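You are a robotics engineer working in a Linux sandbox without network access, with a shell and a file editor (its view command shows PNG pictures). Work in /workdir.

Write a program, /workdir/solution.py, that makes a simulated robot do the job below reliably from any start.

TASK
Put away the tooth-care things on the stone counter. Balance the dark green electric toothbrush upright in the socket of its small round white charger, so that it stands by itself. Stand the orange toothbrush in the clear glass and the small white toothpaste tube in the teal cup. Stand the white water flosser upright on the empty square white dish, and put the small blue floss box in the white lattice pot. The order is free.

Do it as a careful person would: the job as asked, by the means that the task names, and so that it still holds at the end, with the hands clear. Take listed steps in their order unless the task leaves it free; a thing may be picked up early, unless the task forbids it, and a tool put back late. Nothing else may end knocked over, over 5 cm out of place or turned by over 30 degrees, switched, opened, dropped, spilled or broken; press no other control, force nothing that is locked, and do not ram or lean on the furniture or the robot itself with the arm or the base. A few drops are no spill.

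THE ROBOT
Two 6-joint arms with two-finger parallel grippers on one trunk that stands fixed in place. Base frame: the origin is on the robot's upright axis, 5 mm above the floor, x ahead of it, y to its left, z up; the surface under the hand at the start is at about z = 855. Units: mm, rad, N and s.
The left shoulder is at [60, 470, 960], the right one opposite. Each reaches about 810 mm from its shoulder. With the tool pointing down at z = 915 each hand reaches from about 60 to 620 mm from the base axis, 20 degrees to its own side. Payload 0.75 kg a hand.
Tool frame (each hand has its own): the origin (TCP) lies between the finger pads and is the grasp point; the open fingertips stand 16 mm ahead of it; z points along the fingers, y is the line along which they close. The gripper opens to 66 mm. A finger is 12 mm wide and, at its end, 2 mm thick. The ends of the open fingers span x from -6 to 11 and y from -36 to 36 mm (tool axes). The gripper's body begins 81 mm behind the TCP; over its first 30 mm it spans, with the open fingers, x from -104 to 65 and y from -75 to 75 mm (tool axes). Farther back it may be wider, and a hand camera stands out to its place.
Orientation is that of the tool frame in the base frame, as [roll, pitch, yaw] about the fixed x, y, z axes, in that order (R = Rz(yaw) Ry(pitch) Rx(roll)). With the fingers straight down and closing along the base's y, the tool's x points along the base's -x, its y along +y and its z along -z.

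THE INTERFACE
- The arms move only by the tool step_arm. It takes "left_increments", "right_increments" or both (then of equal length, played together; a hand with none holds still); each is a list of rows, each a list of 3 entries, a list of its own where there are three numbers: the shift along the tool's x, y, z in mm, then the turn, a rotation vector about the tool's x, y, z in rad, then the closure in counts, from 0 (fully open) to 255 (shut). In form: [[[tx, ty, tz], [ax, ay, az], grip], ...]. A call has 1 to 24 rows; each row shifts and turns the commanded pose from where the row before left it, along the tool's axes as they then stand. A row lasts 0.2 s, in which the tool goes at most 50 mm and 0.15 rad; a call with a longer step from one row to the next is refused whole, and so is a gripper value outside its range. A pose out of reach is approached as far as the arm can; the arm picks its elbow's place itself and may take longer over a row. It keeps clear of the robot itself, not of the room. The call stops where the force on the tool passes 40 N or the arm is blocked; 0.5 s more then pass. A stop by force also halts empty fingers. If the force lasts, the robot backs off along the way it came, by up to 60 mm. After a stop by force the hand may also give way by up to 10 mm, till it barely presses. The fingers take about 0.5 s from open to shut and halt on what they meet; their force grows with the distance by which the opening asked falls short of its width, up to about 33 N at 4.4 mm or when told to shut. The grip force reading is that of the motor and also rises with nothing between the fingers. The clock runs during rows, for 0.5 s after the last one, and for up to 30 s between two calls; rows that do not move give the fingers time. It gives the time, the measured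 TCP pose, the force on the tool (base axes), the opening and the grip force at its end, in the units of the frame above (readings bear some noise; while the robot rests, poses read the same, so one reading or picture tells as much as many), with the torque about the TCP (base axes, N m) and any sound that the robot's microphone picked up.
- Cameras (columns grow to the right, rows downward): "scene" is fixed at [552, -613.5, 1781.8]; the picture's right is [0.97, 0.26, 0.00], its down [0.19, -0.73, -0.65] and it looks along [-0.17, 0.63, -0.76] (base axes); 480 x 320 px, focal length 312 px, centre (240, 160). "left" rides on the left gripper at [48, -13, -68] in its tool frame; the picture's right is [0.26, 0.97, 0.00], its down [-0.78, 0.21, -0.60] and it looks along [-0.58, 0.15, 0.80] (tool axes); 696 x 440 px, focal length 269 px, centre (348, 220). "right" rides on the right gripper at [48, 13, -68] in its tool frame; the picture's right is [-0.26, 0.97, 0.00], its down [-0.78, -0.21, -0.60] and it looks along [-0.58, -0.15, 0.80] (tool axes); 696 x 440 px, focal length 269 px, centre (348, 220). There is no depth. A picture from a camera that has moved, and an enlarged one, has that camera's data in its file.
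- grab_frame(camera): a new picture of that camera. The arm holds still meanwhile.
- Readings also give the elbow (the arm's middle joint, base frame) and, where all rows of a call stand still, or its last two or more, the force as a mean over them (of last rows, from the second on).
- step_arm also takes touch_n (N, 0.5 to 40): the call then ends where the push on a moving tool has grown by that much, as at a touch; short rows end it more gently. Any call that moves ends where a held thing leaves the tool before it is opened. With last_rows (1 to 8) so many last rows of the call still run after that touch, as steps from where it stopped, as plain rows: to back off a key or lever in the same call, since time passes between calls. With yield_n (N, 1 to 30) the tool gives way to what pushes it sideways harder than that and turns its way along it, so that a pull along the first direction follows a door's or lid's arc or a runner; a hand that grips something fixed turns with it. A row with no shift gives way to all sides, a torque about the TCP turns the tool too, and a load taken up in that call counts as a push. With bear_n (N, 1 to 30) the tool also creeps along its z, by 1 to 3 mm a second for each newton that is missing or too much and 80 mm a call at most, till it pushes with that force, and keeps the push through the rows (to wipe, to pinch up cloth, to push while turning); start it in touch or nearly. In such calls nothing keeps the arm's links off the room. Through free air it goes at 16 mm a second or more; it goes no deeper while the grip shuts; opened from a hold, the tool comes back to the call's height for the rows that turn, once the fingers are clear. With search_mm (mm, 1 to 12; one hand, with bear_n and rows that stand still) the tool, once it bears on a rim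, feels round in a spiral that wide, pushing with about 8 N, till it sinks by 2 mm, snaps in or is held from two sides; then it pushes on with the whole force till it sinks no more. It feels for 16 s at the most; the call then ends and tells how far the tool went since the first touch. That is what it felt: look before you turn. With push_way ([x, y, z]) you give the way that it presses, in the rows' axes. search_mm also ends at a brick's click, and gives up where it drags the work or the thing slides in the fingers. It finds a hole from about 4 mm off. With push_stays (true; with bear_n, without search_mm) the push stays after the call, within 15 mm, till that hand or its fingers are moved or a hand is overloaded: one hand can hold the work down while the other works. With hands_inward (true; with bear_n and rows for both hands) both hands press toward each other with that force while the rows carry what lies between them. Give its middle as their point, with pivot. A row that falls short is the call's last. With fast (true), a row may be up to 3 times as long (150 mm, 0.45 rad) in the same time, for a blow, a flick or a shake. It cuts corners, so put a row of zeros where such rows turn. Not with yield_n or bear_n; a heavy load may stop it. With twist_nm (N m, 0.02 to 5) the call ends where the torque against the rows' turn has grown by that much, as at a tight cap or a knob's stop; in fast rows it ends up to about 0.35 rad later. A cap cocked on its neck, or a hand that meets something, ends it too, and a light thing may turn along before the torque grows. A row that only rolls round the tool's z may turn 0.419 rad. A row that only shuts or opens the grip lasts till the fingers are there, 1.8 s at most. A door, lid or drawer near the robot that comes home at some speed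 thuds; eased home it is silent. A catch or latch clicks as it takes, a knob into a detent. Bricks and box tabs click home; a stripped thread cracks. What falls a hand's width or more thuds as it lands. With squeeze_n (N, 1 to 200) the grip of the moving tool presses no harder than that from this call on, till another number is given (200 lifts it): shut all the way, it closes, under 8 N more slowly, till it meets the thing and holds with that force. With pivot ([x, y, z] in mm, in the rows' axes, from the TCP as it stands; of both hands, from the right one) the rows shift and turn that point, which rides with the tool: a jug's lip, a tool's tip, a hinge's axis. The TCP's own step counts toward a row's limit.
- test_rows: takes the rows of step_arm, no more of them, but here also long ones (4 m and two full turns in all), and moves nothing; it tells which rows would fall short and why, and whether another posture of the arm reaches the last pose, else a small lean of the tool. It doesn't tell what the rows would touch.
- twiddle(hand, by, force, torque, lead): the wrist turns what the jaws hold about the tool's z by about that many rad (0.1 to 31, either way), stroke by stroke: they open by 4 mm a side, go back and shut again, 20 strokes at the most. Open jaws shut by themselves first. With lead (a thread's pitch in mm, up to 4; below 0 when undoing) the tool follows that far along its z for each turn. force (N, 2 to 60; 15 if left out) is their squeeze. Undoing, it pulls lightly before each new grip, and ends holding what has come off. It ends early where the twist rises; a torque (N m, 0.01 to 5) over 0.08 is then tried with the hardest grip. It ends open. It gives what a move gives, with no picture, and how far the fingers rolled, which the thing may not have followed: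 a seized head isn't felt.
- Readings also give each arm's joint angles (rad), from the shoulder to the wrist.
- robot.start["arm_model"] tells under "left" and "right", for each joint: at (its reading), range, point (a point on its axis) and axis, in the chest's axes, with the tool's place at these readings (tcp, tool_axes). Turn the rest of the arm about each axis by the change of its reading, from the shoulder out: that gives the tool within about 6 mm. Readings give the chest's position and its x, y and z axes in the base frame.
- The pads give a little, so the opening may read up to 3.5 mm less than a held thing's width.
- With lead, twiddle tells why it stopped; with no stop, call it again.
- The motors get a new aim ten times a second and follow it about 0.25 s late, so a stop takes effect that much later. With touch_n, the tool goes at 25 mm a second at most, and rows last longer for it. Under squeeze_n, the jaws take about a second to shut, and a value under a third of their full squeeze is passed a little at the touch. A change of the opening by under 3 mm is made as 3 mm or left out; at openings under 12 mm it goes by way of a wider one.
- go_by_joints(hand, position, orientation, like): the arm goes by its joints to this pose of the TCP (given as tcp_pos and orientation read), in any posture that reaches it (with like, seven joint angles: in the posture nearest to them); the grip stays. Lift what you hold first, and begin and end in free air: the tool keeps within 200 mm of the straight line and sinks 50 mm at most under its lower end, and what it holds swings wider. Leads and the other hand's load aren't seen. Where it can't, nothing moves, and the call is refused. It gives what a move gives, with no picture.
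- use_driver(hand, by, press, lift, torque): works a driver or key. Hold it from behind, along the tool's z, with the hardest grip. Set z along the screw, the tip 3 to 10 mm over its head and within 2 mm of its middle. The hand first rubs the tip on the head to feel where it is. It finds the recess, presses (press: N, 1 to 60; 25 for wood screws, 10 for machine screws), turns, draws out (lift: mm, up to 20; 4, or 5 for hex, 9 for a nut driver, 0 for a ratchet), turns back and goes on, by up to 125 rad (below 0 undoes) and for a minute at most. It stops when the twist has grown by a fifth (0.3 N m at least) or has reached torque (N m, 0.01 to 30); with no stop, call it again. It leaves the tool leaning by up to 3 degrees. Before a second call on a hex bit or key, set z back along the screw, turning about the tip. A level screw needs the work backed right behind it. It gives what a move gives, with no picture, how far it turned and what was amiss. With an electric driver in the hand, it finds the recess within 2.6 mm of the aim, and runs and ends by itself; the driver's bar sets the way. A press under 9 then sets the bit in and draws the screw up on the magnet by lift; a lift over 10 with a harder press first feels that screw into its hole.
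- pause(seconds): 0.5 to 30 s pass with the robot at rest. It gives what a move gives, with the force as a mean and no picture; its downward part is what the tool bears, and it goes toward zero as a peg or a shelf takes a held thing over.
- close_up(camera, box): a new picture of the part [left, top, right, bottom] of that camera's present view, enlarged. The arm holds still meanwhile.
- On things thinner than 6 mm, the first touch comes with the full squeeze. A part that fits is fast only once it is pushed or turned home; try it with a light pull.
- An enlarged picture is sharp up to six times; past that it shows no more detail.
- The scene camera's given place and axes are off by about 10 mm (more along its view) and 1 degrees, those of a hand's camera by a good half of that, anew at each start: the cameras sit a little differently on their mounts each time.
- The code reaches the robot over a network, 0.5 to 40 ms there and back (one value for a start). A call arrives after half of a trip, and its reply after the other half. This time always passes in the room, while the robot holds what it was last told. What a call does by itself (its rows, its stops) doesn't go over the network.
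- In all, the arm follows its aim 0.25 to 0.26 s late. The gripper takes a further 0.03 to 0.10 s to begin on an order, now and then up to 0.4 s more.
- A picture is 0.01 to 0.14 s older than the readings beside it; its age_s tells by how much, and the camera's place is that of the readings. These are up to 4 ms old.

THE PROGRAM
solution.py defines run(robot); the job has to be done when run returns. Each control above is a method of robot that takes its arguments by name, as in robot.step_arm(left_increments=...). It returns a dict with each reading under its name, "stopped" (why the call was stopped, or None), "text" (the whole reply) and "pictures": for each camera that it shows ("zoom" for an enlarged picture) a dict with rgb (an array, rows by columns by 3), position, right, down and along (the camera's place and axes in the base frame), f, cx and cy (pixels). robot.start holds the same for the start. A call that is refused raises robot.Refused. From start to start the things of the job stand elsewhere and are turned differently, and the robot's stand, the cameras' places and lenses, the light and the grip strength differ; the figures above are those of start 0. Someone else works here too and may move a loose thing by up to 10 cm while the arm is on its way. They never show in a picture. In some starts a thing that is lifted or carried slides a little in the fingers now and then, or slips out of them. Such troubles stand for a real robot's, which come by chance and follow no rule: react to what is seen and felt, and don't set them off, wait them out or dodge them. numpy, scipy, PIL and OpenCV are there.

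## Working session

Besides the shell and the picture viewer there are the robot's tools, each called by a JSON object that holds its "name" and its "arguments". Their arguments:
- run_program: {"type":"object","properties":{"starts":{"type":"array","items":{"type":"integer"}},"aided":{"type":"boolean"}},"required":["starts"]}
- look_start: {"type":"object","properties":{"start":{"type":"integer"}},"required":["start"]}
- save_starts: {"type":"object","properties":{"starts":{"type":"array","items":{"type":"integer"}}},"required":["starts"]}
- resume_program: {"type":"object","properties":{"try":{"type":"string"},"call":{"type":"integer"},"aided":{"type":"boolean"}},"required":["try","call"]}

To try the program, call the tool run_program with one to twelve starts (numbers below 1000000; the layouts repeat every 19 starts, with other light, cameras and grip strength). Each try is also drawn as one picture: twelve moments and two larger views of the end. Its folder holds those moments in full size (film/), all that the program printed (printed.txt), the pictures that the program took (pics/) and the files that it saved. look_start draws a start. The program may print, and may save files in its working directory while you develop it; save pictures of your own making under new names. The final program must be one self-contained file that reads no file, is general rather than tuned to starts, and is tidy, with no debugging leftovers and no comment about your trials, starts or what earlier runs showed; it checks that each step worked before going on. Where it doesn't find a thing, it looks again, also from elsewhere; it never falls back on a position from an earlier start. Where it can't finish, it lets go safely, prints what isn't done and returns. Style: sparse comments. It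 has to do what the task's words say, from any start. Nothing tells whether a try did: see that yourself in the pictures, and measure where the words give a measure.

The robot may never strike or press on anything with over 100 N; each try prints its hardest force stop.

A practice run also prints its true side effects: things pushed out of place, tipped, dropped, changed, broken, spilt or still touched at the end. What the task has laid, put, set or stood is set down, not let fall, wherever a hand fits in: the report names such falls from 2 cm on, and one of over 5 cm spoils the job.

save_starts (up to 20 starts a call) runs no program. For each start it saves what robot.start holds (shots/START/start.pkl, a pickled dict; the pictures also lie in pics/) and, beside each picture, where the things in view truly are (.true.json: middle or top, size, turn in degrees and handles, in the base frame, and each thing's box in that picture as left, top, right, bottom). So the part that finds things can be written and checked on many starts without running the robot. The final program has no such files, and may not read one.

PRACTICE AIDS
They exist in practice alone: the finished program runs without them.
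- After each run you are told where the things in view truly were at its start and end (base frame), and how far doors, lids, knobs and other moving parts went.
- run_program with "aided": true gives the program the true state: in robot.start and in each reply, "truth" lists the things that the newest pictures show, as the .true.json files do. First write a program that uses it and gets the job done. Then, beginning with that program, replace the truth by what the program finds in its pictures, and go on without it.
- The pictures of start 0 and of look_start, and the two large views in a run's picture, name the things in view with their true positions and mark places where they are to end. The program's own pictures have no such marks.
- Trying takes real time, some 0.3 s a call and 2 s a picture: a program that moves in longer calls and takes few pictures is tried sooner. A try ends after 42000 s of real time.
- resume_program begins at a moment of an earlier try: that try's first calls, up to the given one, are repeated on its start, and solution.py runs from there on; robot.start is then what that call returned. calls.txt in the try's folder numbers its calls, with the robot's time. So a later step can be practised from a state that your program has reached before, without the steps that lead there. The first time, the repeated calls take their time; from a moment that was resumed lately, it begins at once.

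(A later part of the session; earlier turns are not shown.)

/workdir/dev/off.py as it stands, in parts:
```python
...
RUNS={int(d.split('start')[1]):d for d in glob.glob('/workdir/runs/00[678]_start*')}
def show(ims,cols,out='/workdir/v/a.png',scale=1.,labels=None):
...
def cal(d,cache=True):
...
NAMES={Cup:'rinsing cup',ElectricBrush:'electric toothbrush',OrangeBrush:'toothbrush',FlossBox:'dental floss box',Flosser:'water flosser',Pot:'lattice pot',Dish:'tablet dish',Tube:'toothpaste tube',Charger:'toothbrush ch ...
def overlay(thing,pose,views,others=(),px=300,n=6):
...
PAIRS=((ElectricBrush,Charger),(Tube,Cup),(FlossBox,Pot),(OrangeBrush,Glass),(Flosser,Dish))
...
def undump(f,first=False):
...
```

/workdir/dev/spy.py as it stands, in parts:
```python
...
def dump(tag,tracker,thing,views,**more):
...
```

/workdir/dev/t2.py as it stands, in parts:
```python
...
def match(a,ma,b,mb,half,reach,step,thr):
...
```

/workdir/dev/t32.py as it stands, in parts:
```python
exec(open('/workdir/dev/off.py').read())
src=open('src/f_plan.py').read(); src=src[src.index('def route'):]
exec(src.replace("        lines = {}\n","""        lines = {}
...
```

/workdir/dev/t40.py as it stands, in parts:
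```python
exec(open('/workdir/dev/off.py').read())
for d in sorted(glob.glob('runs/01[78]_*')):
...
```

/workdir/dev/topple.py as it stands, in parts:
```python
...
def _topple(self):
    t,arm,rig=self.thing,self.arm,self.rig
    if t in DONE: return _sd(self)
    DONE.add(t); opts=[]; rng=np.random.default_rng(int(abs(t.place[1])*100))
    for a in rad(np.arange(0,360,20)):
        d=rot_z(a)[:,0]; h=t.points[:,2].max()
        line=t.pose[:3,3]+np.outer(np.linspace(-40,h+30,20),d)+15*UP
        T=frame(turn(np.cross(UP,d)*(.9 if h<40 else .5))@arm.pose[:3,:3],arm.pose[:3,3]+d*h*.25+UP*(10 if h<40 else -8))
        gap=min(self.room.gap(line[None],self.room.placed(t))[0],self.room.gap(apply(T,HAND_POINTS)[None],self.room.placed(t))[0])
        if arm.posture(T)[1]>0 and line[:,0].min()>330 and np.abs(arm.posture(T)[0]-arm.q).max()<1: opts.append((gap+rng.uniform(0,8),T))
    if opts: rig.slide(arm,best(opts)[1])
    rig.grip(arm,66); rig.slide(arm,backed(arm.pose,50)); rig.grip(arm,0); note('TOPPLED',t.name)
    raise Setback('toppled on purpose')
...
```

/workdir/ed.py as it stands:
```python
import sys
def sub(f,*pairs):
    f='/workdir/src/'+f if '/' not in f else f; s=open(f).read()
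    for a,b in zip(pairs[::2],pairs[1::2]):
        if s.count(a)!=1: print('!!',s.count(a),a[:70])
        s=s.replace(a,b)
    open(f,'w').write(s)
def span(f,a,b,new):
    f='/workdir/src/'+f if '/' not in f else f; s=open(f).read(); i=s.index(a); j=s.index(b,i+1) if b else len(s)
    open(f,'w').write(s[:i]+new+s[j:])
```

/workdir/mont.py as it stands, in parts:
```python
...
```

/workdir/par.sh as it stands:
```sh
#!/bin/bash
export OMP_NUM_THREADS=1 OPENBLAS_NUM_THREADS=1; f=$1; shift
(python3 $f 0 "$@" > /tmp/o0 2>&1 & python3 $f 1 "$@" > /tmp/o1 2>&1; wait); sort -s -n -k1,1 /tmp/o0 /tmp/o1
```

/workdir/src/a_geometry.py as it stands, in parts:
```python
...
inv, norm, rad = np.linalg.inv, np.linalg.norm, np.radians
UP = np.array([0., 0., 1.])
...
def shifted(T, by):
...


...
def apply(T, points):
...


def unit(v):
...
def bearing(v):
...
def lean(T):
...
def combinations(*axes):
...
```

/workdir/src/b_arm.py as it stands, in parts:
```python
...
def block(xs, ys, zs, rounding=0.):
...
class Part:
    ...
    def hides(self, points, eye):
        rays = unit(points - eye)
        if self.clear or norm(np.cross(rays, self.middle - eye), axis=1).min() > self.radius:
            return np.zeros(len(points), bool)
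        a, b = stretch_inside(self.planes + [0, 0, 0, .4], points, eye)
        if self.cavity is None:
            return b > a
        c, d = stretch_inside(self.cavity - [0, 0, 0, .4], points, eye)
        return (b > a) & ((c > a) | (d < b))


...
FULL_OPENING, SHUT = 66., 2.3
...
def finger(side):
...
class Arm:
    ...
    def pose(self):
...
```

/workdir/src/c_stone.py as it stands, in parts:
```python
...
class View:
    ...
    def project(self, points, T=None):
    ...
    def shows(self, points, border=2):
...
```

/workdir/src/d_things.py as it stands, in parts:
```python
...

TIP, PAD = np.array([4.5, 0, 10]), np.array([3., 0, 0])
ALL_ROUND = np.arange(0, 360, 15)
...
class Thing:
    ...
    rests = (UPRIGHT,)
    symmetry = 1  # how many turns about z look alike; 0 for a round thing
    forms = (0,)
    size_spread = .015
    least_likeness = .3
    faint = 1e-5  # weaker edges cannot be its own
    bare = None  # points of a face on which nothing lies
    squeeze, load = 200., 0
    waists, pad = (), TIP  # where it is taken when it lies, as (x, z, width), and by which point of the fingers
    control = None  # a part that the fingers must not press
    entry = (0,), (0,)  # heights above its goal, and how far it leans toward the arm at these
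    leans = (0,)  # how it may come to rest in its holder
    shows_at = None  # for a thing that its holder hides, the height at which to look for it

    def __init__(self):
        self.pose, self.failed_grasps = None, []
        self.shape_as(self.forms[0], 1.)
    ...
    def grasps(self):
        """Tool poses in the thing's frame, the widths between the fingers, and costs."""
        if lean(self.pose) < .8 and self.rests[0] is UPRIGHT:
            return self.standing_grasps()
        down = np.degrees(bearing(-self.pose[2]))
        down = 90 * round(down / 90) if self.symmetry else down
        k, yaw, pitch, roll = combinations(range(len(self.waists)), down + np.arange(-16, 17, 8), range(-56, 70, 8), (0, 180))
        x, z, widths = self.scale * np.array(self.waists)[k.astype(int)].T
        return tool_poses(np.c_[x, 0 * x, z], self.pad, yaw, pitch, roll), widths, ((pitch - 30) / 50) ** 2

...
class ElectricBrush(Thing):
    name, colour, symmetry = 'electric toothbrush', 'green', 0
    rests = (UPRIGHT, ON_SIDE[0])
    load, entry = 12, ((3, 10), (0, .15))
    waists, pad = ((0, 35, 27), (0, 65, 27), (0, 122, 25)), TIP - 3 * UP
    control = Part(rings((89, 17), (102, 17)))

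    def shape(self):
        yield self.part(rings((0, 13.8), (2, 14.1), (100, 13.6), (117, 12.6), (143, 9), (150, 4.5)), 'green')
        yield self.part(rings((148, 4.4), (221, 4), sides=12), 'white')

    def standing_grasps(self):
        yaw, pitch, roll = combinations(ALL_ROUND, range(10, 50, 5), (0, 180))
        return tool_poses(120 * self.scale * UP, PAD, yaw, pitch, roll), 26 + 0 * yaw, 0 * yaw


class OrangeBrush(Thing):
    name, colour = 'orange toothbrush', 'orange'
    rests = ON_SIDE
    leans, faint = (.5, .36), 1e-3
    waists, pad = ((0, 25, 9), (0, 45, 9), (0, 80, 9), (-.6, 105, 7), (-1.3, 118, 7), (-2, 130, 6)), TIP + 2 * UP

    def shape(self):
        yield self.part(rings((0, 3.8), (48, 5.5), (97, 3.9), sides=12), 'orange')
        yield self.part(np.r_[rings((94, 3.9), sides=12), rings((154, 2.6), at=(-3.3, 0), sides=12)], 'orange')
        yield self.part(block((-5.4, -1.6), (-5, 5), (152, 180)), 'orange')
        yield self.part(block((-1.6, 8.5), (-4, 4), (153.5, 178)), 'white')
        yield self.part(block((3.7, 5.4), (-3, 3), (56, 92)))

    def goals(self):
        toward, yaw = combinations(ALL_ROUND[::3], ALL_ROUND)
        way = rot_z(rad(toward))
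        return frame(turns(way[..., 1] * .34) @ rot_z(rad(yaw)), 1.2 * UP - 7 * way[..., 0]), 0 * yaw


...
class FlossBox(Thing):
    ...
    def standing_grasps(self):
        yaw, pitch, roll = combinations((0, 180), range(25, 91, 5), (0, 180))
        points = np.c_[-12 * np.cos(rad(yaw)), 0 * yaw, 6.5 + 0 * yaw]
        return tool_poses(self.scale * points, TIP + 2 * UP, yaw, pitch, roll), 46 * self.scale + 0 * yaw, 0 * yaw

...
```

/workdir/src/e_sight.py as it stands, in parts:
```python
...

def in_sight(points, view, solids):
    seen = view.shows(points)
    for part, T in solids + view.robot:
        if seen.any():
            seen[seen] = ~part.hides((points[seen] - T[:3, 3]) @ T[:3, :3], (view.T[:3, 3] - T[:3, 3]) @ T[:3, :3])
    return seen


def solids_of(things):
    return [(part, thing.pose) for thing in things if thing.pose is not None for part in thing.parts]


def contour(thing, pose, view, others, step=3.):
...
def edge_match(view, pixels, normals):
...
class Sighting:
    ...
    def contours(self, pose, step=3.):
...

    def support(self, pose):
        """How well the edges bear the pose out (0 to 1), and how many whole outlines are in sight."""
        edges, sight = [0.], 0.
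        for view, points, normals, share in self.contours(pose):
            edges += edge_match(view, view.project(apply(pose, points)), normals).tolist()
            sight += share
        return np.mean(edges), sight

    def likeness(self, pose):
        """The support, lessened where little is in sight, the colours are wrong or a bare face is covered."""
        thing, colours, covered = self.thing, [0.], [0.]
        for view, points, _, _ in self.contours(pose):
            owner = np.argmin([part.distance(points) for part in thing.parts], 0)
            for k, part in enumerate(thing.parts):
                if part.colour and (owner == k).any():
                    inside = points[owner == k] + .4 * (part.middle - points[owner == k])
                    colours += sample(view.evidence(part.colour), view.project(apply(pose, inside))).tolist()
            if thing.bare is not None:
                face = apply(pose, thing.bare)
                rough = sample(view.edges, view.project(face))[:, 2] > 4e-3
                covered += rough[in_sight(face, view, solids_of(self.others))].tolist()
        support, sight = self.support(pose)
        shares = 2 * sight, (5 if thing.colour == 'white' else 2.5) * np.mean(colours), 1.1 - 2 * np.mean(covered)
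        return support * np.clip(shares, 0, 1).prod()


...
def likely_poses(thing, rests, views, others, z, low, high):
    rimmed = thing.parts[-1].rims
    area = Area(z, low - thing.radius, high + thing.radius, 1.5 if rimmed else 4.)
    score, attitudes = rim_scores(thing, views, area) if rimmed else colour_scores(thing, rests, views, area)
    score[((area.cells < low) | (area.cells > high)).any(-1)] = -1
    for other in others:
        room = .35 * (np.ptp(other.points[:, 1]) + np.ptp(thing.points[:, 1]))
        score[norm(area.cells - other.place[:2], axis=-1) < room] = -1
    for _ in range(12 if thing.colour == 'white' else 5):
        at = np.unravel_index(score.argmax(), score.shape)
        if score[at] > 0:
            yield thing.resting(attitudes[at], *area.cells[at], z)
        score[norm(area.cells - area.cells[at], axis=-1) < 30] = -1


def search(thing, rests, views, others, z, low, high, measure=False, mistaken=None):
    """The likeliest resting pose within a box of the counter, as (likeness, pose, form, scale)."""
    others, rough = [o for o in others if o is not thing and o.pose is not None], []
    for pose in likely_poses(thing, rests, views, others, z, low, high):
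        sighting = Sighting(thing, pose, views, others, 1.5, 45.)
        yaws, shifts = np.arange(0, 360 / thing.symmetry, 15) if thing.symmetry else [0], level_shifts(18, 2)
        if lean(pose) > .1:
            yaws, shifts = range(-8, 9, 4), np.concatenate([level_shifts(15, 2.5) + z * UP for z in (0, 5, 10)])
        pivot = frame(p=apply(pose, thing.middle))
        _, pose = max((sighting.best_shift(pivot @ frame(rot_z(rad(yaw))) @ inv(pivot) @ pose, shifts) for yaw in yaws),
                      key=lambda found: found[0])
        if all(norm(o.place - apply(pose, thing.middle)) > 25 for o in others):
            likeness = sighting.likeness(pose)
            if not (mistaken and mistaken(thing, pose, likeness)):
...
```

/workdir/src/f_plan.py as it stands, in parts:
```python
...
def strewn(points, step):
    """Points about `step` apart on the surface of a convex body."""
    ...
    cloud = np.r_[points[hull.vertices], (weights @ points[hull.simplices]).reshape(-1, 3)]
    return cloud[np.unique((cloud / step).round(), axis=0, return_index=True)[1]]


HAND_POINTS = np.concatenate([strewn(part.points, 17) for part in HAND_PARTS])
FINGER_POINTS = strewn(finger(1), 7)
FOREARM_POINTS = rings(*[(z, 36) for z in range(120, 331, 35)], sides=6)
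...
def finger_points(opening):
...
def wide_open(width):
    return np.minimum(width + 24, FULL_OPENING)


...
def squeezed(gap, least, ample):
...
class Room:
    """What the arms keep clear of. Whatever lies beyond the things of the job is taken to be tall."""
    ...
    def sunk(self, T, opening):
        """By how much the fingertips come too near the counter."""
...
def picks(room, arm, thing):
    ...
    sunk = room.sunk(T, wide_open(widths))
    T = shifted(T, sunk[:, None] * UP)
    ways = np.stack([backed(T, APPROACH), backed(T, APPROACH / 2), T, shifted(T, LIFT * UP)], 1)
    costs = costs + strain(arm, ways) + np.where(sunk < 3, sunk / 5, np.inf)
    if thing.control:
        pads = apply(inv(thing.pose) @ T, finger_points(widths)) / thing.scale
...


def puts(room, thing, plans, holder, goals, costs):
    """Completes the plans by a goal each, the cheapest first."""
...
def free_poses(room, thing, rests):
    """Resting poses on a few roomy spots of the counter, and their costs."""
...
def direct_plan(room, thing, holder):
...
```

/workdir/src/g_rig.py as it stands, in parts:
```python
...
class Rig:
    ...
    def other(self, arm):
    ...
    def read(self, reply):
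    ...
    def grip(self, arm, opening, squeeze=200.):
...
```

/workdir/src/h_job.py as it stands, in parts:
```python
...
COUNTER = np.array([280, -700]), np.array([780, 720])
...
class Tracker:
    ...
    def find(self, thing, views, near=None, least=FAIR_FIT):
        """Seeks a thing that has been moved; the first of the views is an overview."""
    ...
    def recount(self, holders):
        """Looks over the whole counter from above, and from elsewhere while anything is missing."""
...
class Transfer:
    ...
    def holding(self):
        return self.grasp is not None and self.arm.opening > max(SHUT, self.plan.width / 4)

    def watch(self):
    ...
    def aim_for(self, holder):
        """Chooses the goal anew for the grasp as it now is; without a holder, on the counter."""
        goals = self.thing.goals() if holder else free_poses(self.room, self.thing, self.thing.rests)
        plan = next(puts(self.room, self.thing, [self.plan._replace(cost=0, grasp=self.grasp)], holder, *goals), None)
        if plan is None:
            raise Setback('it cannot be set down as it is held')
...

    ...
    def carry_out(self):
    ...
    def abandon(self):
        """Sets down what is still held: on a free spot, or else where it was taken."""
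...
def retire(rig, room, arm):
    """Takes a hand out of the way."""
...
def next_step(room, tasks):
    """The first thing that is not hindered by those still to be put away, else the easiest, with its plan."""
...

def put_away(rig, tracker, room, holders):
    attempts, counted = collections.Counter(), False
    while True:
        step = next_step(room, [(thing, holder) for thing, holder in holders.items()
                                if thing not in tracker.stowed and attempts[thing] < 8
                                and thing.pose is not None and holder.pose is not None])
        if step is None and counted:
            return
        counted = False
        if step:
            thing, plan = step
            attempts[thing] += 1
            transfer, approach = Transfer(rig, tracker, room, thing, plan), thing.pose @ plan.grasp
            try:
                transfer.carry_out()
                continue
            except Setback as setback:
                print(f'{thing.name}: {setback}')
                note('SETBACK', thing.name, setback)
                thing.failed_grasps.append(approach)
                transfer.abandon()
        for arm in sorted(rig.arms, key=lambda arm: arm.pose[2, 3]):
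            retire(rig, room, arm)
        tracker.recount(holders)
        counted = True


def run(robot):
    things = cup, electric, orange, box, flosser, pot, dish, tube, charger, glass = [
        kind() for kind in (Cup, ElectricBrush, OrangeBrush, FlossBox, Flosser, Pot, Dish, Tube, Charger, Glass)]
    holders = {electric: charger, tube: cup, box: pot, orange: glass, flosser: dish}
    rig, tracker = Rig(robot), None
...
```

View /workdir/v/a.png

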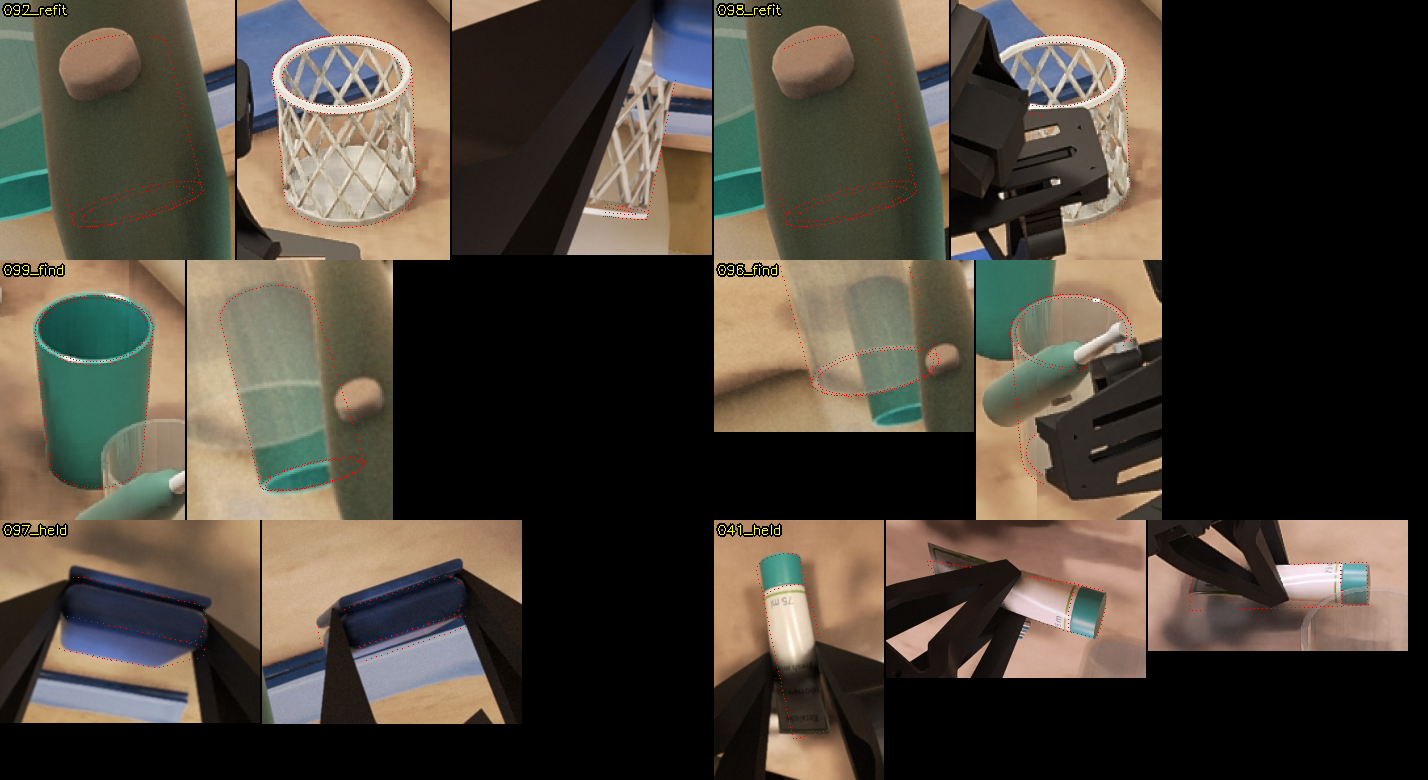

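```bash
cd /workdir && cat > /tmp/e.py <<'EOF'
from ed import *
sub('d_things.py','TIP, PAD = np.array([4.5, 0, 10]), np.array([3., 0, 0])','TIP, PAD = np.array([2.5, 0, 10]), np.array([2.5, 0, 0])',
"    waists, pad = ((0, 25, 9), (0, 45, 9), (0, 80, 9), (-.6, 105, 7), (-1.3, 118, 7), (-2, 130, 6)), TIP + 2 * UP",
"    waists = (0, 25, 9), (0, 45, 9), (0, 80, 9), (-.6, 105, 7), (-1.3, 118, 7), (-2, 130, 6)",
"    waists, pad = (), TIP  # where it is taken when it lies, as (x, z, width), and by which point of the fingers","    waists = ()  # where it is taken when it lies, as (x, z, width)",
"    waists, pad = ((0, 35, 27), (0, 65, 27), (0, 122, 25)), TIP - 3 * UP","    waists = (0, 35, 27), (0, 65, 27), (0, 122, 25)",
"self.pad, yaw","TIP - UP, yaw","points, TIP + 2 * UP, yaw","points, TIP + UP, yaw")
sub('f_plan.py','FINGER_POINTS = strewn(finger(1), 7)','FINGER_POINTS = strewn(np.r_[block((-6, 11), (0, 3), (16, 16)), finger(1)], 7)',
'''    return cloud[np.unique((cloud / step).round(), axis=0, return_index=True)[1]]''','''    return cloud[np.unique((cloud / step).round(), axis=0, return_index=True)[1]]''',
'width + 24, FULL','1.3 * width + 16, FULL',
'''    T = shifted(T, sunk[:, None] * UP)
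''','''    T = shifted(T, sunk[:, None] * UP)
    tips = apply(T, finger_points(widths))[..., 2].reshape(len(T), 2, -1).min(-1).max(-1)
    bite = apply(T, [TIP])[:, 0, 2] - sunk - tips
''','np.where(sunk < 3, sunk / 5, np.inf)','np.where(sunk > 0, squeezed(bite, .5, 4) / 2, 0)')
sub('f_plan.py','FINGER_POINTS = strewn(np.r_[block((-6, 11), (0, 3), (16, 16)), finger(1)], 7)','FINGER_POINTS = np.r_[strewn(finger(1), 7), combinations((-6, 11), (0, 3), [16]).T]')
span('e_sight.py','    def support(','    def likeness','''    def support(self, pose):
        """How well the edges bear the pose out (0 to 1), and how many whole outlines are in sight."""
        edges, sight = [0.], 0.
        for view, points, normals, share in self.contours(pose):
            edges += edge_match(view, view.project(apply(pose, points)), normals).tolist()
            sight += share
        return np.mean(edges), sight

''')
sub('h_job.py','''        return self.grasp is not None and self.arm.opening > max(SHUT, self.plan.width / 4)
''','''        if self.grasp is not None and SHUT < self.arm.opening < self.plan.width - 3:
            self.rig.grip(self.arm, 0, self.thing.squeeze)
            self.plan = self.plan._replace(width=self.arm.opening)
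        return self.grasp is not None and self.arm.opening > SHUT
''','''        goals = self.thing.goals() if holder else free_poses(self.room, self.thing, self.thing.rests)
        plan = next(puts(self.room, self.thing, [self.plan._replace(cost=0, grasp=self.grasp)], holder, *goals), None)
''','''        if holder:
            goals, costs = self.thing.goals()
        else:
            goals, costs = free_poses(self.room, self.thing, self.thing.rests)
            if not self.plan.holder:
                goals, costs = np.r_[goals, [self.plan.goal]], np.r_[costs, 0]
            costs += 3 * ((goals - self.plan.goal)[:, :3, :3] ** 2).sum((1, 2))
        plan = next(puts(self.room, self.thing, [self.plan._replace(cost=0, grasp=self.grasp)], holder, goals, costs), None)
''')
EOF
PYTHONPATH=. python3 /tmp/e.py
cat > dev/t41.py <<'EOF'
exec(open('/workdir/dev/off.py').read())
ims=[]
for f in sys.argv[1:]:
    tr,t,views,truth=undump(glob.glob('runs/'+f)[0],True)
    def note(tag,t,pose,views,*a): global P; P=pose; print(apply(pose,t.middle),truth[NAMES[type(t)]]['centre'],np.array(a))
    t0=time.time(); print(tr.find(t,views),time.time()-t0)
    others=[o for o in tr.things if o is not t and o.pose is not None]
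    ims+=overlay(t,P,views,others,330,4)
    room=Room(tr.z,tr.first.things,tr.rig.arms,tr.first_views); room.things=tr.things; t.pose=P
    h=next(o for o in tr.things if type(o) is dict(PAIRS)[type(t)])
    p=direct_plan(room,t,h); print('picks',[len(picks(room,a,t)) for a in room.arms],p and p.cost, P[2,:3])
show(ims,4)
EOF
python3 dev/t41.py '018_start50/dumps/1152_find*' '018_start47/dumps/0182_find_Fl*' '018_start39/dumps/0115_find*'
```

```text
[ 646.76 -413.24  903.53] [638.0, -419.0, 902.0] [0.61 0.67]
True 4.048139572143555
picks [0, 0] None [0.22 0.98 0.03]
[ 461.88 -375.55  888.64] [448.0, -263.0, 881.0] [0.21 0.62]
False 5.215705394744873
picks [0, 62] 2.952914932142166 [ 0.25 -0.97  0.02]
[692.14 -37.49 880.62] [689.0, -34.0, 881.0] [0.82 0.84]
True 2.3422420024871826
picks [0, 0] None [-0.05  1.    0.04]
```

View /workdir/v/a.png

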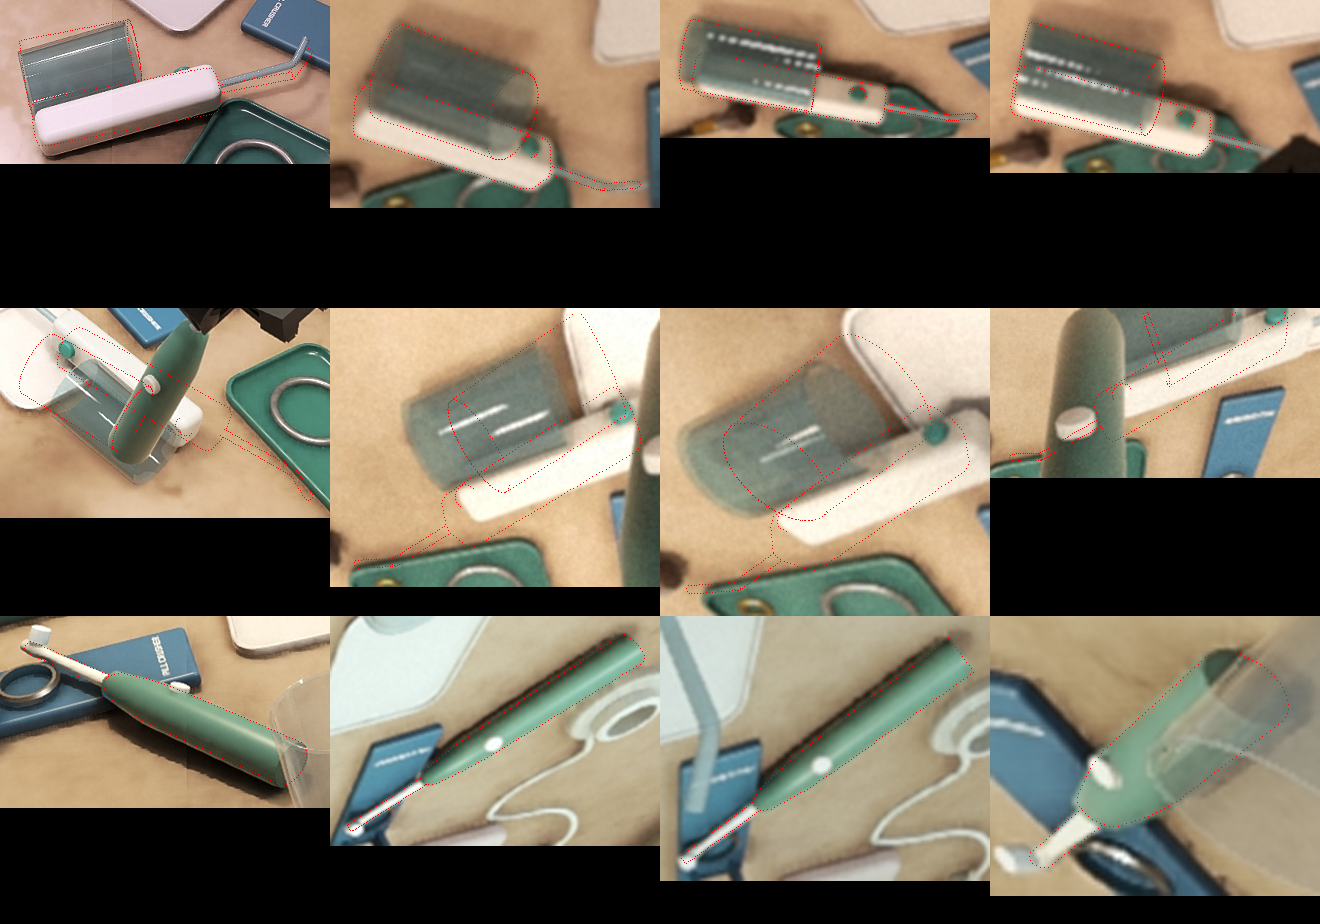

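```bash
cd /workdir && cat > /tmp/e.py <<'EOF'
from ed import *
sub('e_sight.py','room = .35 * (np.ptp(other.points[:, 1]) + np.ptp(thing.points[:, 1]))','room = .35 * sum(np.ptp(t.points, axis=0).min() for t in (thing, other))')
span('h_job.py','def put_away','def run(','''def put_away(rig, tracker, room, holders):
    attempts, counted = collections.Counter(), False
    for _ in range(60):
        step = next_step(room, [(thing, holder) for thing, holder in holders.items()
                                if thing not in tracker.stowed and attempts[thing] < 10
                                and thing.pose is not None and holder.pose is not None])
        if step is None and counted:
            return
        counted = False
        if step:
            thing, plan = step
            attempts[thing] += 1
            transfer, approach = Transfer(rig, tracker, room, thing, plan), thing.pose @ plan.grasp
            try:
                transfer.carry_out()
                continue
            except Setback as setback:
                print(f'{thing.name}: {setback}')
                note('SETBACK', thing.name, setback)
                thing.failed_grasps.append(approach)
                transfer.abandon()
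        for _ in range(3):
            with contextlib.suppress(Setback):
                for arm in sorted(rig.arms, key=lambda arm: arm.pose[2, 3]):
                    retire(rig, room, arm)
                tracker.recount(holders)
                counted = True
                break


''')
sub('dev/topple.py','rig.grip(arm,0); ','self.grasp=None; ')
EOF
PYTHONPATH=. python3 /tmp/e.py; python3 dev/t41.py '018_start47/dumps/0182_find_Fl*'; head -30 dev/t13.py; (time ./par.sh dev/t13.py) 2>&1 | cut -c1-220 | tail -24
```

```text
[ 461.88 -375.55  888.64] [448.0, -263.0, 881.0] [0.21 0.62]
False 4.88691258430481
picks [0, 62] 2.952914932142166 [ 0.25 -0.97  0.02]
exec(open('/workdir/dev/off.py').read())
ks=[int(a) for a in sys.argv[2:]] or sorted(RUNS)
for k in ks[int(sys.argv[1])::2]:
    tr,arms,ov,stone,views,zooms=cal(RUNS[k]); things=[C() for C in NAMES]; s=''; t0=time.time(); off=None
    for t in things:
        F=search(t,t.rests[:2] if isinstance(t,OrangeBrush) else t.rests[:1],[ov]+views,things,stone.z,np.array([280,-700]),np.array([780,720]),True)
        sc,t.pose,form,scale,last=F[0]; t.shape_as(form,scale)
        T=tr[NAMES[type(t)]]; d=(t.place-T.get('centre',T.get('top')))[:2]
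        rival=max([f[0] for f in F if norm(apply(f[1],t.middle)-t.place)>15]+[0])
        s+=' %s%s %d/%d(%d)'%('***' if norm(d)>14 else '',type(t).__name__[:3]+type(t).__name__[-1],100*sc,100*rival,100*last[1])
    print(k,'t%d'%(time.time()-t0),s,flush=True)
    pickle.dump(things,open(RUNS[k]+'/things.pkl','wb'))
Traceback (most recent call last):
  File "/workdir/dev/t13.py", line 7, in <module>
    sc,t.pose,form,scale,last=F[0]; t.shape_as(form,scale)
    ^^^^^^^^^^^^^^^^^^^^^^^^^
TypeError: cannot unpack non-iterable numpy.float64 object
Traceback (most recent call last):
  File "/workdir/dev/t13.py", line 7, in <module>
    sc,t.pose,form,scale,last=F[0]; t.shape_as(form,scale)
    ^^^^^^^^^^^^^^^^^^^^^^^^^
TypeError: cannot unpack non-iterable numpy.float64 object

real	0m5.705s
user	0m10.879s
sys	0m0.259s
```

```bash
cd /workdir && cat > dev/t13.py <<'EOF'
exec(open('/workdir/dev/off.py').read())
ks=[int(a) for a in sys.argv[2:]] or sorted(RUNS)
for k in ks[int(sys.argv[1])::2]:
    tr,arms,ov,stone,views,zooms=cal(RUNS[k]); things=[C() for C in NAMES]; s=''; t0=time.time()
    T0=Tracker(types.SimpleNamespace(stone=stone),things,[ov]+views)
    for t in things:
        T=tr[NAMES[type(t)]]; d=(t.place-T.get('centre',T.get('top')))[:2]
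        s+=' %s%s %d'%('***' if norm(d)>14 else '',type(t).__name__[:3]+type(t).__name__[-1],100*T0.match[t])
    print(k,'t%d'%(time.time()-t0),s,flush=True)
    pickle.dump(things,open(RUNS[k]+'/things.pkl','wb'))
EOF
./par.sh dev/t13.py; cat > dev/t34.py <<'EOF'
exec(open('/workdir/dev/off.py').read())
tr,t,views,truth=undump(glob.glob('runs/'+sys.argv[1])[0],True)
others=[o for o in tr.things if o is not t and o.pose is not None]
def note(tag,t,pose,views,*a): global P; P=pose; print(apply(pose,t.middle),a)
t0=time.time(); print(tr.find(t,views),time.time()-t0)
for p in likely_poses(t,t.rests,views,others,tr.z,*COUNTER): print(apply(p,t.middle),np.degrees([lean(p),bearing(p[:3,2]),bearing(p[:3,0])]))
EOF
python3 dev/t34.py '018_start47/dumps/0182_find_Fl*'
```

```text
19 t55  Cupp 85 Eleh 80 Orah 79 Flox 81 Flor 71 Pott 76 Dish 94 Tube 75 Char 82 Glas 62
20 t54  Cupp 88 Eleh 82 Orah 79 Flox 87 Flor 75 Pott 79 Dish 91 Tube 77 Char 76 Glas 47
21 t59  Cupp 88 Eleh 79 Orah 79 Flox 83 Flor 59 Pott 81 Dish 90 Tube 73 Char 76 Glas 37
22 t58  Cupp 80 Eleh 76 Orah 81 Flox 77 Flor 64 Pott 84 Dish 94 Tube 74 Char 74 Glas 47
23 t56  Cupp 87 Eleh 83 Orah 81 Flox 83 Flor 74 Pott 81 Dish 93 Tube 83 Char 79 Glas 52
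24 t56  Cupp 88 Eleh 79 Orah 77 Flox 80 Flor 74 Pott 86 Dish 94 Tube 80 Char 78 Glas 50
25 t61  Cupp 89 Eleh 78 Orah 69 Flox 83 Flor 73 Pott 77 Dish 94 Tube 73 Char 75 Glas 40
26 t60  Cupp 88 Eleh 77 Orah 78 Flox 74 Flor 72 Pott 85 Dish 94 Tube 77 Char 79 Glas 55
27 t59  Cupp 89 Eleh 77 Orah 78 Flox 83 Flor 66 Pott 77 Dish 94 Tube 72 Char 73 Glas 35
28 t59  Cupp 90 Eleh 79 Orah 79 Flox 81 Flor 72 Pott 83 Dish 93 Tube 74 Char 79 Glas 52
29 t60  Cupp 82 Eleh 77 Orah 79 Flox 84 Flor 58 Pott 88 Dish 93 Tube 76 Char 76 Glas 50
30 t61  Cupp 76 Eleh 78 Orah 77 Flox 82 Flor 67 Pott 64 Dish 93 Tube 71 Char 77 Glas 53
31 t59  Cupp 82 Eleh 84 Orah 82 Flox 85 Flor 65 Pott 86 Dish 91 Tube 79 Char 75 Glas 51
32 t59  Cupp 80 Eleh 74 Orah 79 Flox 82 Flor 67 Pott 84 Dish 94 Tube 78 Char 77 Glas 51
33 t56  Cupp 68 Eleh 79 Orah 78 Flox 75 Flor 69 Pott 65 Dish 93 Tube 50 Char 68 Glas 45
34 t57  Cupp 85 Eleh 75 Orah 75 Flox 73 Flor 68 Pott 75 Dish 92 Tube 69 Char 74 Glas 47
35 t53  Cupp 88 Eleh 79 Orah 78 Flox 73 Flor 73 Pott 76 Dish 92 Tube 79 Char 77 Glas 47
36 t54  Cupp 90 Eleh 77 Orah 80 Flox 85 Flor 69 Pott 83 Dish 95 Tube 76 Char 78 Glas 47
37 t53  Cupp 91 Eleh 82 Orah 81 Flox 67 Flor 69 Pott 78 Dish 93 Tube 79 Char 79 Glas 42
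Still running in the background as job /tmp/bash_jobs.1000/e98dea4827a8 (pid 8214).
```

```bash
cd /workdir && tail -14 /tmp/bash_jobs.1000/e98dea4827a8/stdout; cat > /tmp/p.py <<'EOF'
exec(open('/workdir/dev/off.py').read())
import cProfile,pstats
tr,arms,ov,stone,views,zooms=cal(RUNS[20]); things=[C() for C in NAMES]
cProfile.run('Tracker(types.SimpleNamespace(stone=stone),things,[ov]+views)','/tmp/prof'); pstats.Stats('/tmp/prof').sort_stats('cumtime').print_stats(16)
EOF
OMP_NUM_THREADS=1 OPENBLAS_NUM_THREADS=1 python3 /tmp/p.py | tail -20 | cut -c1-130
```

```text
[ 461.88 -375.55  888.64] (np.float64(0.2087910749056947), np.float64(0.6235870106315526))
False 5.103589057922363
[ 419.12 -284.88  879.98] [  90.  118. -152.]
[ 495.12 -272.88  879.98] [ 90. -34.  56.]
[ 471.12 -324.88  879.98] [  90.  -38. -128.]
[ 391.12 -272.88  879.98] [  90.  142. -128.]
[ 511.12 -344.88  879.98] [ 90. -66.  24.]
[ 423.12 -220.88  879.98] [ 90. 130.  40.]
[ 471.12 -360.88  879.98] [  90.  -70. -160.]
[ 379.12 -244.88  879.98] [  90.  126. -144.]
[ 495.12 -304.88  879.98] [ 90. -42.  48.]
[ 447.12 -256.88  879.98] [ 90. 114.  24.]
[ 427.12 -184.88  879.98] [ 90. 106.  16.]
[ 759.12 -128.88  879.98] [ 90.  70. 160.]

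   ncalls  tottime  percall  cumtime  percall filename:lineno(function)
        1    0.000    0.000   66.649   66.649 {built-in method builtins.exec}
        1    0.000    0.000   66.648   66.648 <string>:1(<module>)
        1    0.000    0.000   66.648   66.648 /workdir/src/h_job.py:20(__init__)
       10    0.001    0.000   66.648    6.665 /workdir/src/h_job.py:32(discover)
       10    0.013    0.001   66.634    6.663 /workdir/src/e_sight.py:237(search)
    12293    1.584    0.000   34.154    0.003 /workdir/src/e_sight.py:15(contour)
     1255    0.034    0.000   28.613    0.023 /workdir/src/e_sight.py:56(contours)
    12413    3.124    0.000   27.098    0.002 /workdir/src/e_sight.py:3(in_sight)
     3085    0.004    0.000   23.466    0.008 {built-in method builtins.max}
      787    0.014    0.000   23.462    0.030 /workdir/src/e_sight.py:246(<genexpr>)
      695    0.003    0.000   23.357    0.034 /workdir/src/e_sight.py:70(best_shift)
      695    0.136    0.000   23.339    0.034 /workdir/src/e_sight.py:60(best_move)
   331992    1.856    0.000   22.924    0.000 /workdir/src/b_arm.py:48(hides)
      102    0.200    0.002   19.949    0.196 /workdir/src/e_sight.py:222(likely_poses)
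        4    0.769    0.192   12.783    3.196 /workdir/src/e_sight.py:166(rim_scores)
  1680728   11.601    0.000   11.601    0.000 {method 'reduce' of 'numpy.ufunc' objects}
```

```bash
cd /workdir && cat > /tmp/e.py <<'EOF'
from ed import *
span('e_sight.py','def in_sight','def solids_of','''def in_sight(points, view, solids):
    seen, eye = view.shows(points), view.T[:3, 3]
    solids = [(part, T) for part, T in solids + view.robot if not part.clear]
    middles = np.array([T[:3, :3] @ part.middle + T[:3, 3] for part, T in solids]) - eye
    misses = (middles ** 2).sum(1) - (unit(points - eye) @ middles.T).max(0, initial=0) ** 2
    for (part, T), miss in zip(solids, misses):
        if miss < part.radius ** 2 and seen.any():
            seen[seen] = ~part.hides((points[seen] - T[:3, 3]) @ T[:3, :3], (eye - T[:3, 3]) @ T[:3, :3])
    return seen


''')
span('b_arm.py','        rays = unit(points - eye)','        a, b = stretch','')
sub('e_sight.py','range(-8, 9, 4), np','range(-16, 17, 4), np')
EOF
PYTHONPATH=. python3 /tmp/e.py; python3 dev/t34.py '018_start47/dumps/0182_find_Fl*' | head -2; cat dev/t20.py | head -20; timeout 550 ./par.sh dev/t20.py | cut -c1-250
```

```text
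[ 436.22 -268.71  878.4 ] (np.float64(0.28968070929895995), np.float64(0.6235870106315526))
False 5.696812391281128
exec(open('/workdir/dev/off.py').read())
ks=[int(a) for a in sys.argv[2:]] or sorted(RUNS)
note=lambda *a:0
for k in ks[int(sys.argv[1])::2]:
    room,D,ov,views=world(k); s=''; tasks=[(D[A],D[B]) for A,B in PAIRS]
    for _ in range(9):
        if not tasks: break
        t0=time.time(); st=next_step(room,tasks)
        if st is None: s+=' | NONE '+str([(t.name,[len(picks(room,a,t)) for a in room.arms]) for t,_ in tasks]); break
        t,p=st; h=p.holder
        a=p.arm; T=t.pose@p.grasp; goal=seated(p.goal,h); t1=time.time()
        r1=route(room,a,a.posture(backed(T,APPROACH))[0],wide_open(p.width))
        a.motors=a.posture(shifted(T,LIFT*UP))[0]-a.offset
        r2=route(room,a,a.posture(raised(a,t,goal,rise(t,goal,h))@p.grasp)[0],p.width,t,p.grasp); a.motors=HOME.copy()
        s+=' |%s%s %s%.1f%s%s%s%s%s'%(type(t).__name__[:2],'' if h else '->free',a.name[0],p.cost,ypr(T)+ypr(goal@p.grasp) if p.cost>4 else '',' z%d'%apply(p.goal,t.points)[:,2].min() if h and apply(p.goal,t.points)[:,2].min()>3 else '','!!' if r1 is None else '','##' if r2 is None else '',' q%.2f'%min(r1[:,2].min(),r2[:,2].min()) if r1 is not None and r2 is not None and min(r1[:,2].min(),r2[:,2].min())<.85 else '')+(' L%d'%norm(np.diff(a.tool(r2)[:,:3,3],axis=0),axis=1).sum() if r2 is not None else '')+(' %.0fs'%(time.time()-t1) if time.time()-t1>2 else '')
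        t.pose=goal if not(h and type(t) is FlossBox) else None
        if h: tasks.remove((t,h))
    print(k,s,flush=True)
19  |El l0.4 L152 |Tu l1.8 L203 |Fl l0.6 z49 L240 |Or l2.0 L364 |Fl r0.8 L252
20  |El->free r11.3(15,19,o)(-15,20,o) L212 |El l6.3(-75,20,u)(-55,20,u) L340 |Tu l2.7 L231 |Fl l1.0 z47 L239 |Or l2.0 L263 |Fl r0.2 L162
21  |El r2.6 L142 |Tu l2.7 L181 |Fl l2.2 z47 L264 |Or l2.0 L313 |Fl r0.7 L194
22  |El r0.6 L146 |Tu l6.0(5,59,u)(-45,59,u) z7 L185 |Fl l2.6 z52 L263 |Or r2.7 L334 |Fl r0.7 L165
23  |El l3.7 L219 |Tu l1.5 L198 |Fl l0.8 z47 L246 |Or->free r6.2(86,65,u)(107,64,u) L67 |Or l0.3 L283 |Fl r0.3 L171
24  |El r0.6 L146 |Tu l6.3(-108,60,u)(-45,59,u) z7 L184 |Fl l1.6 z51 L244 |Or r0.9 L298 |Fl r0.2 L161 3s
25  |El l3.6 L134 |Tu l0.8 L226 |Fl l3.1 z51 L292 |Or l0.8 L298 |Fl r1.0 L263
26  |El l0.4 L139 |Tu l1.2 L320 |Fl l1.4 z47 L220 |Or l1.4 L291 |Fl r1.2 L230
27  |El l6.7(-29,24,u)(-50,24,u) L239 2s |Tu l2.4 L235 |Fl l0.2 z45 L234 |Or l1.7 L256 |Fl r4.6(102,29,u)(99,29,u) L145
28  |El r0.7 L186 |Tu l4.2(17,69,u)(-45,69,u) L226 |Fl l0.4 z49 L273 |Or->free r5.9(-91,66,o)(0,66,o) L148 |Or r0.4 L319 |Fl r0.7 L193
29  |El r0.6 L146 |Tu r9.5(116,54,u)(45,54,u) z14 q0.84 L196 |Fl l4.3(63,75,u)(-75,29,o) z53 L230 |Or->free r5.6(-114,81,o)(-134,78,o) L59 |Or r0.4 L295 |Fl r0.2 L134
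30  |El l0.8 L134 |Tu l1.7 L263 |Fl l3.8 z53 L338 |Or l2.7 L366 |Fl r0.8 L199
31  |El r0.8 L124 |Tu l11.8(-80,49,u)(-45,49,u) z14 q0.81 L230 |Fl l2.0 z48 L261 |Or->free r6.8(-77,65,o)(72,64,o) L254 |Or r0.3 L321 |Fl r0.8 L236
32  |El r1.0 L125 |Tu l5.5(-37,64,u)(-45,65,u) z7 L198 |Fl l0.9 z45 L258 |Or->free r5.4(-95,74,u)(-85,72,u) L34 |Or r0.2 L308 |Fl r1.1 L201
33  |El l1.5 L204 |Tu l1.3 L215 |Fl l2.6 z52 L261 |Or l1.5 L296 |Fl l0.2 L185
34  |El l2.6 L186 |Tu l0.9 L225 |Fl l3.5 z55 L298 |Or l5.6(7,83,u)(0,19,u) q0.84 L329 |Fl r0.7 L168
35  |El l3.1 L299 |Tu l0.1 L203 |Fl l1.3 z50 L294 |Or l3.1 L313 |Fl l0.6 L209
36  |El l3.8 L156 2s |Tu l1.2 L184 |Fl l1.8 z48 L276 |Or l1.8 L317 |Fl r0.7 L194
37  |El l5.0(-14,24,u)(-55,24,u) L203 |Tu l0.2 L181 |Fl l2.6 z53 L263 |Or->free l7.2(-89,50,u)(-99,49,u) L511 8s |Or l0.3 L510 |Fl r0.8 L177
```

```bash
cd /workdir && cat build.sh && wc -l src/*.py && ./build.sh dev/spy.py && wc -l solution.py && df -h . && ls runs | wc -l
```

```text
#!/bin/bash
# concatenates src (+ dev extras) into solution.py
cd /workdir; cat src/*.py "$@" > solution.py; python3 -c "import ast;ast.parse(open('solution.py').read())" && wc -l solution.py
  115 src/a_geometry.py
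  190 src/b_arm.py
  252 src/c_stone.py
  242 src/d_things.py
  270 src/e_sight.py
  306 src/f_plan.py
  190 src/g_rig.py
  518 src/h_job.py
 2083 total
2156 solution.py
2156 solution.py
Filesystem      Size  Used Avail Use% Mounted on
/dev/vda        252G   11G   71G  14% /
62
```

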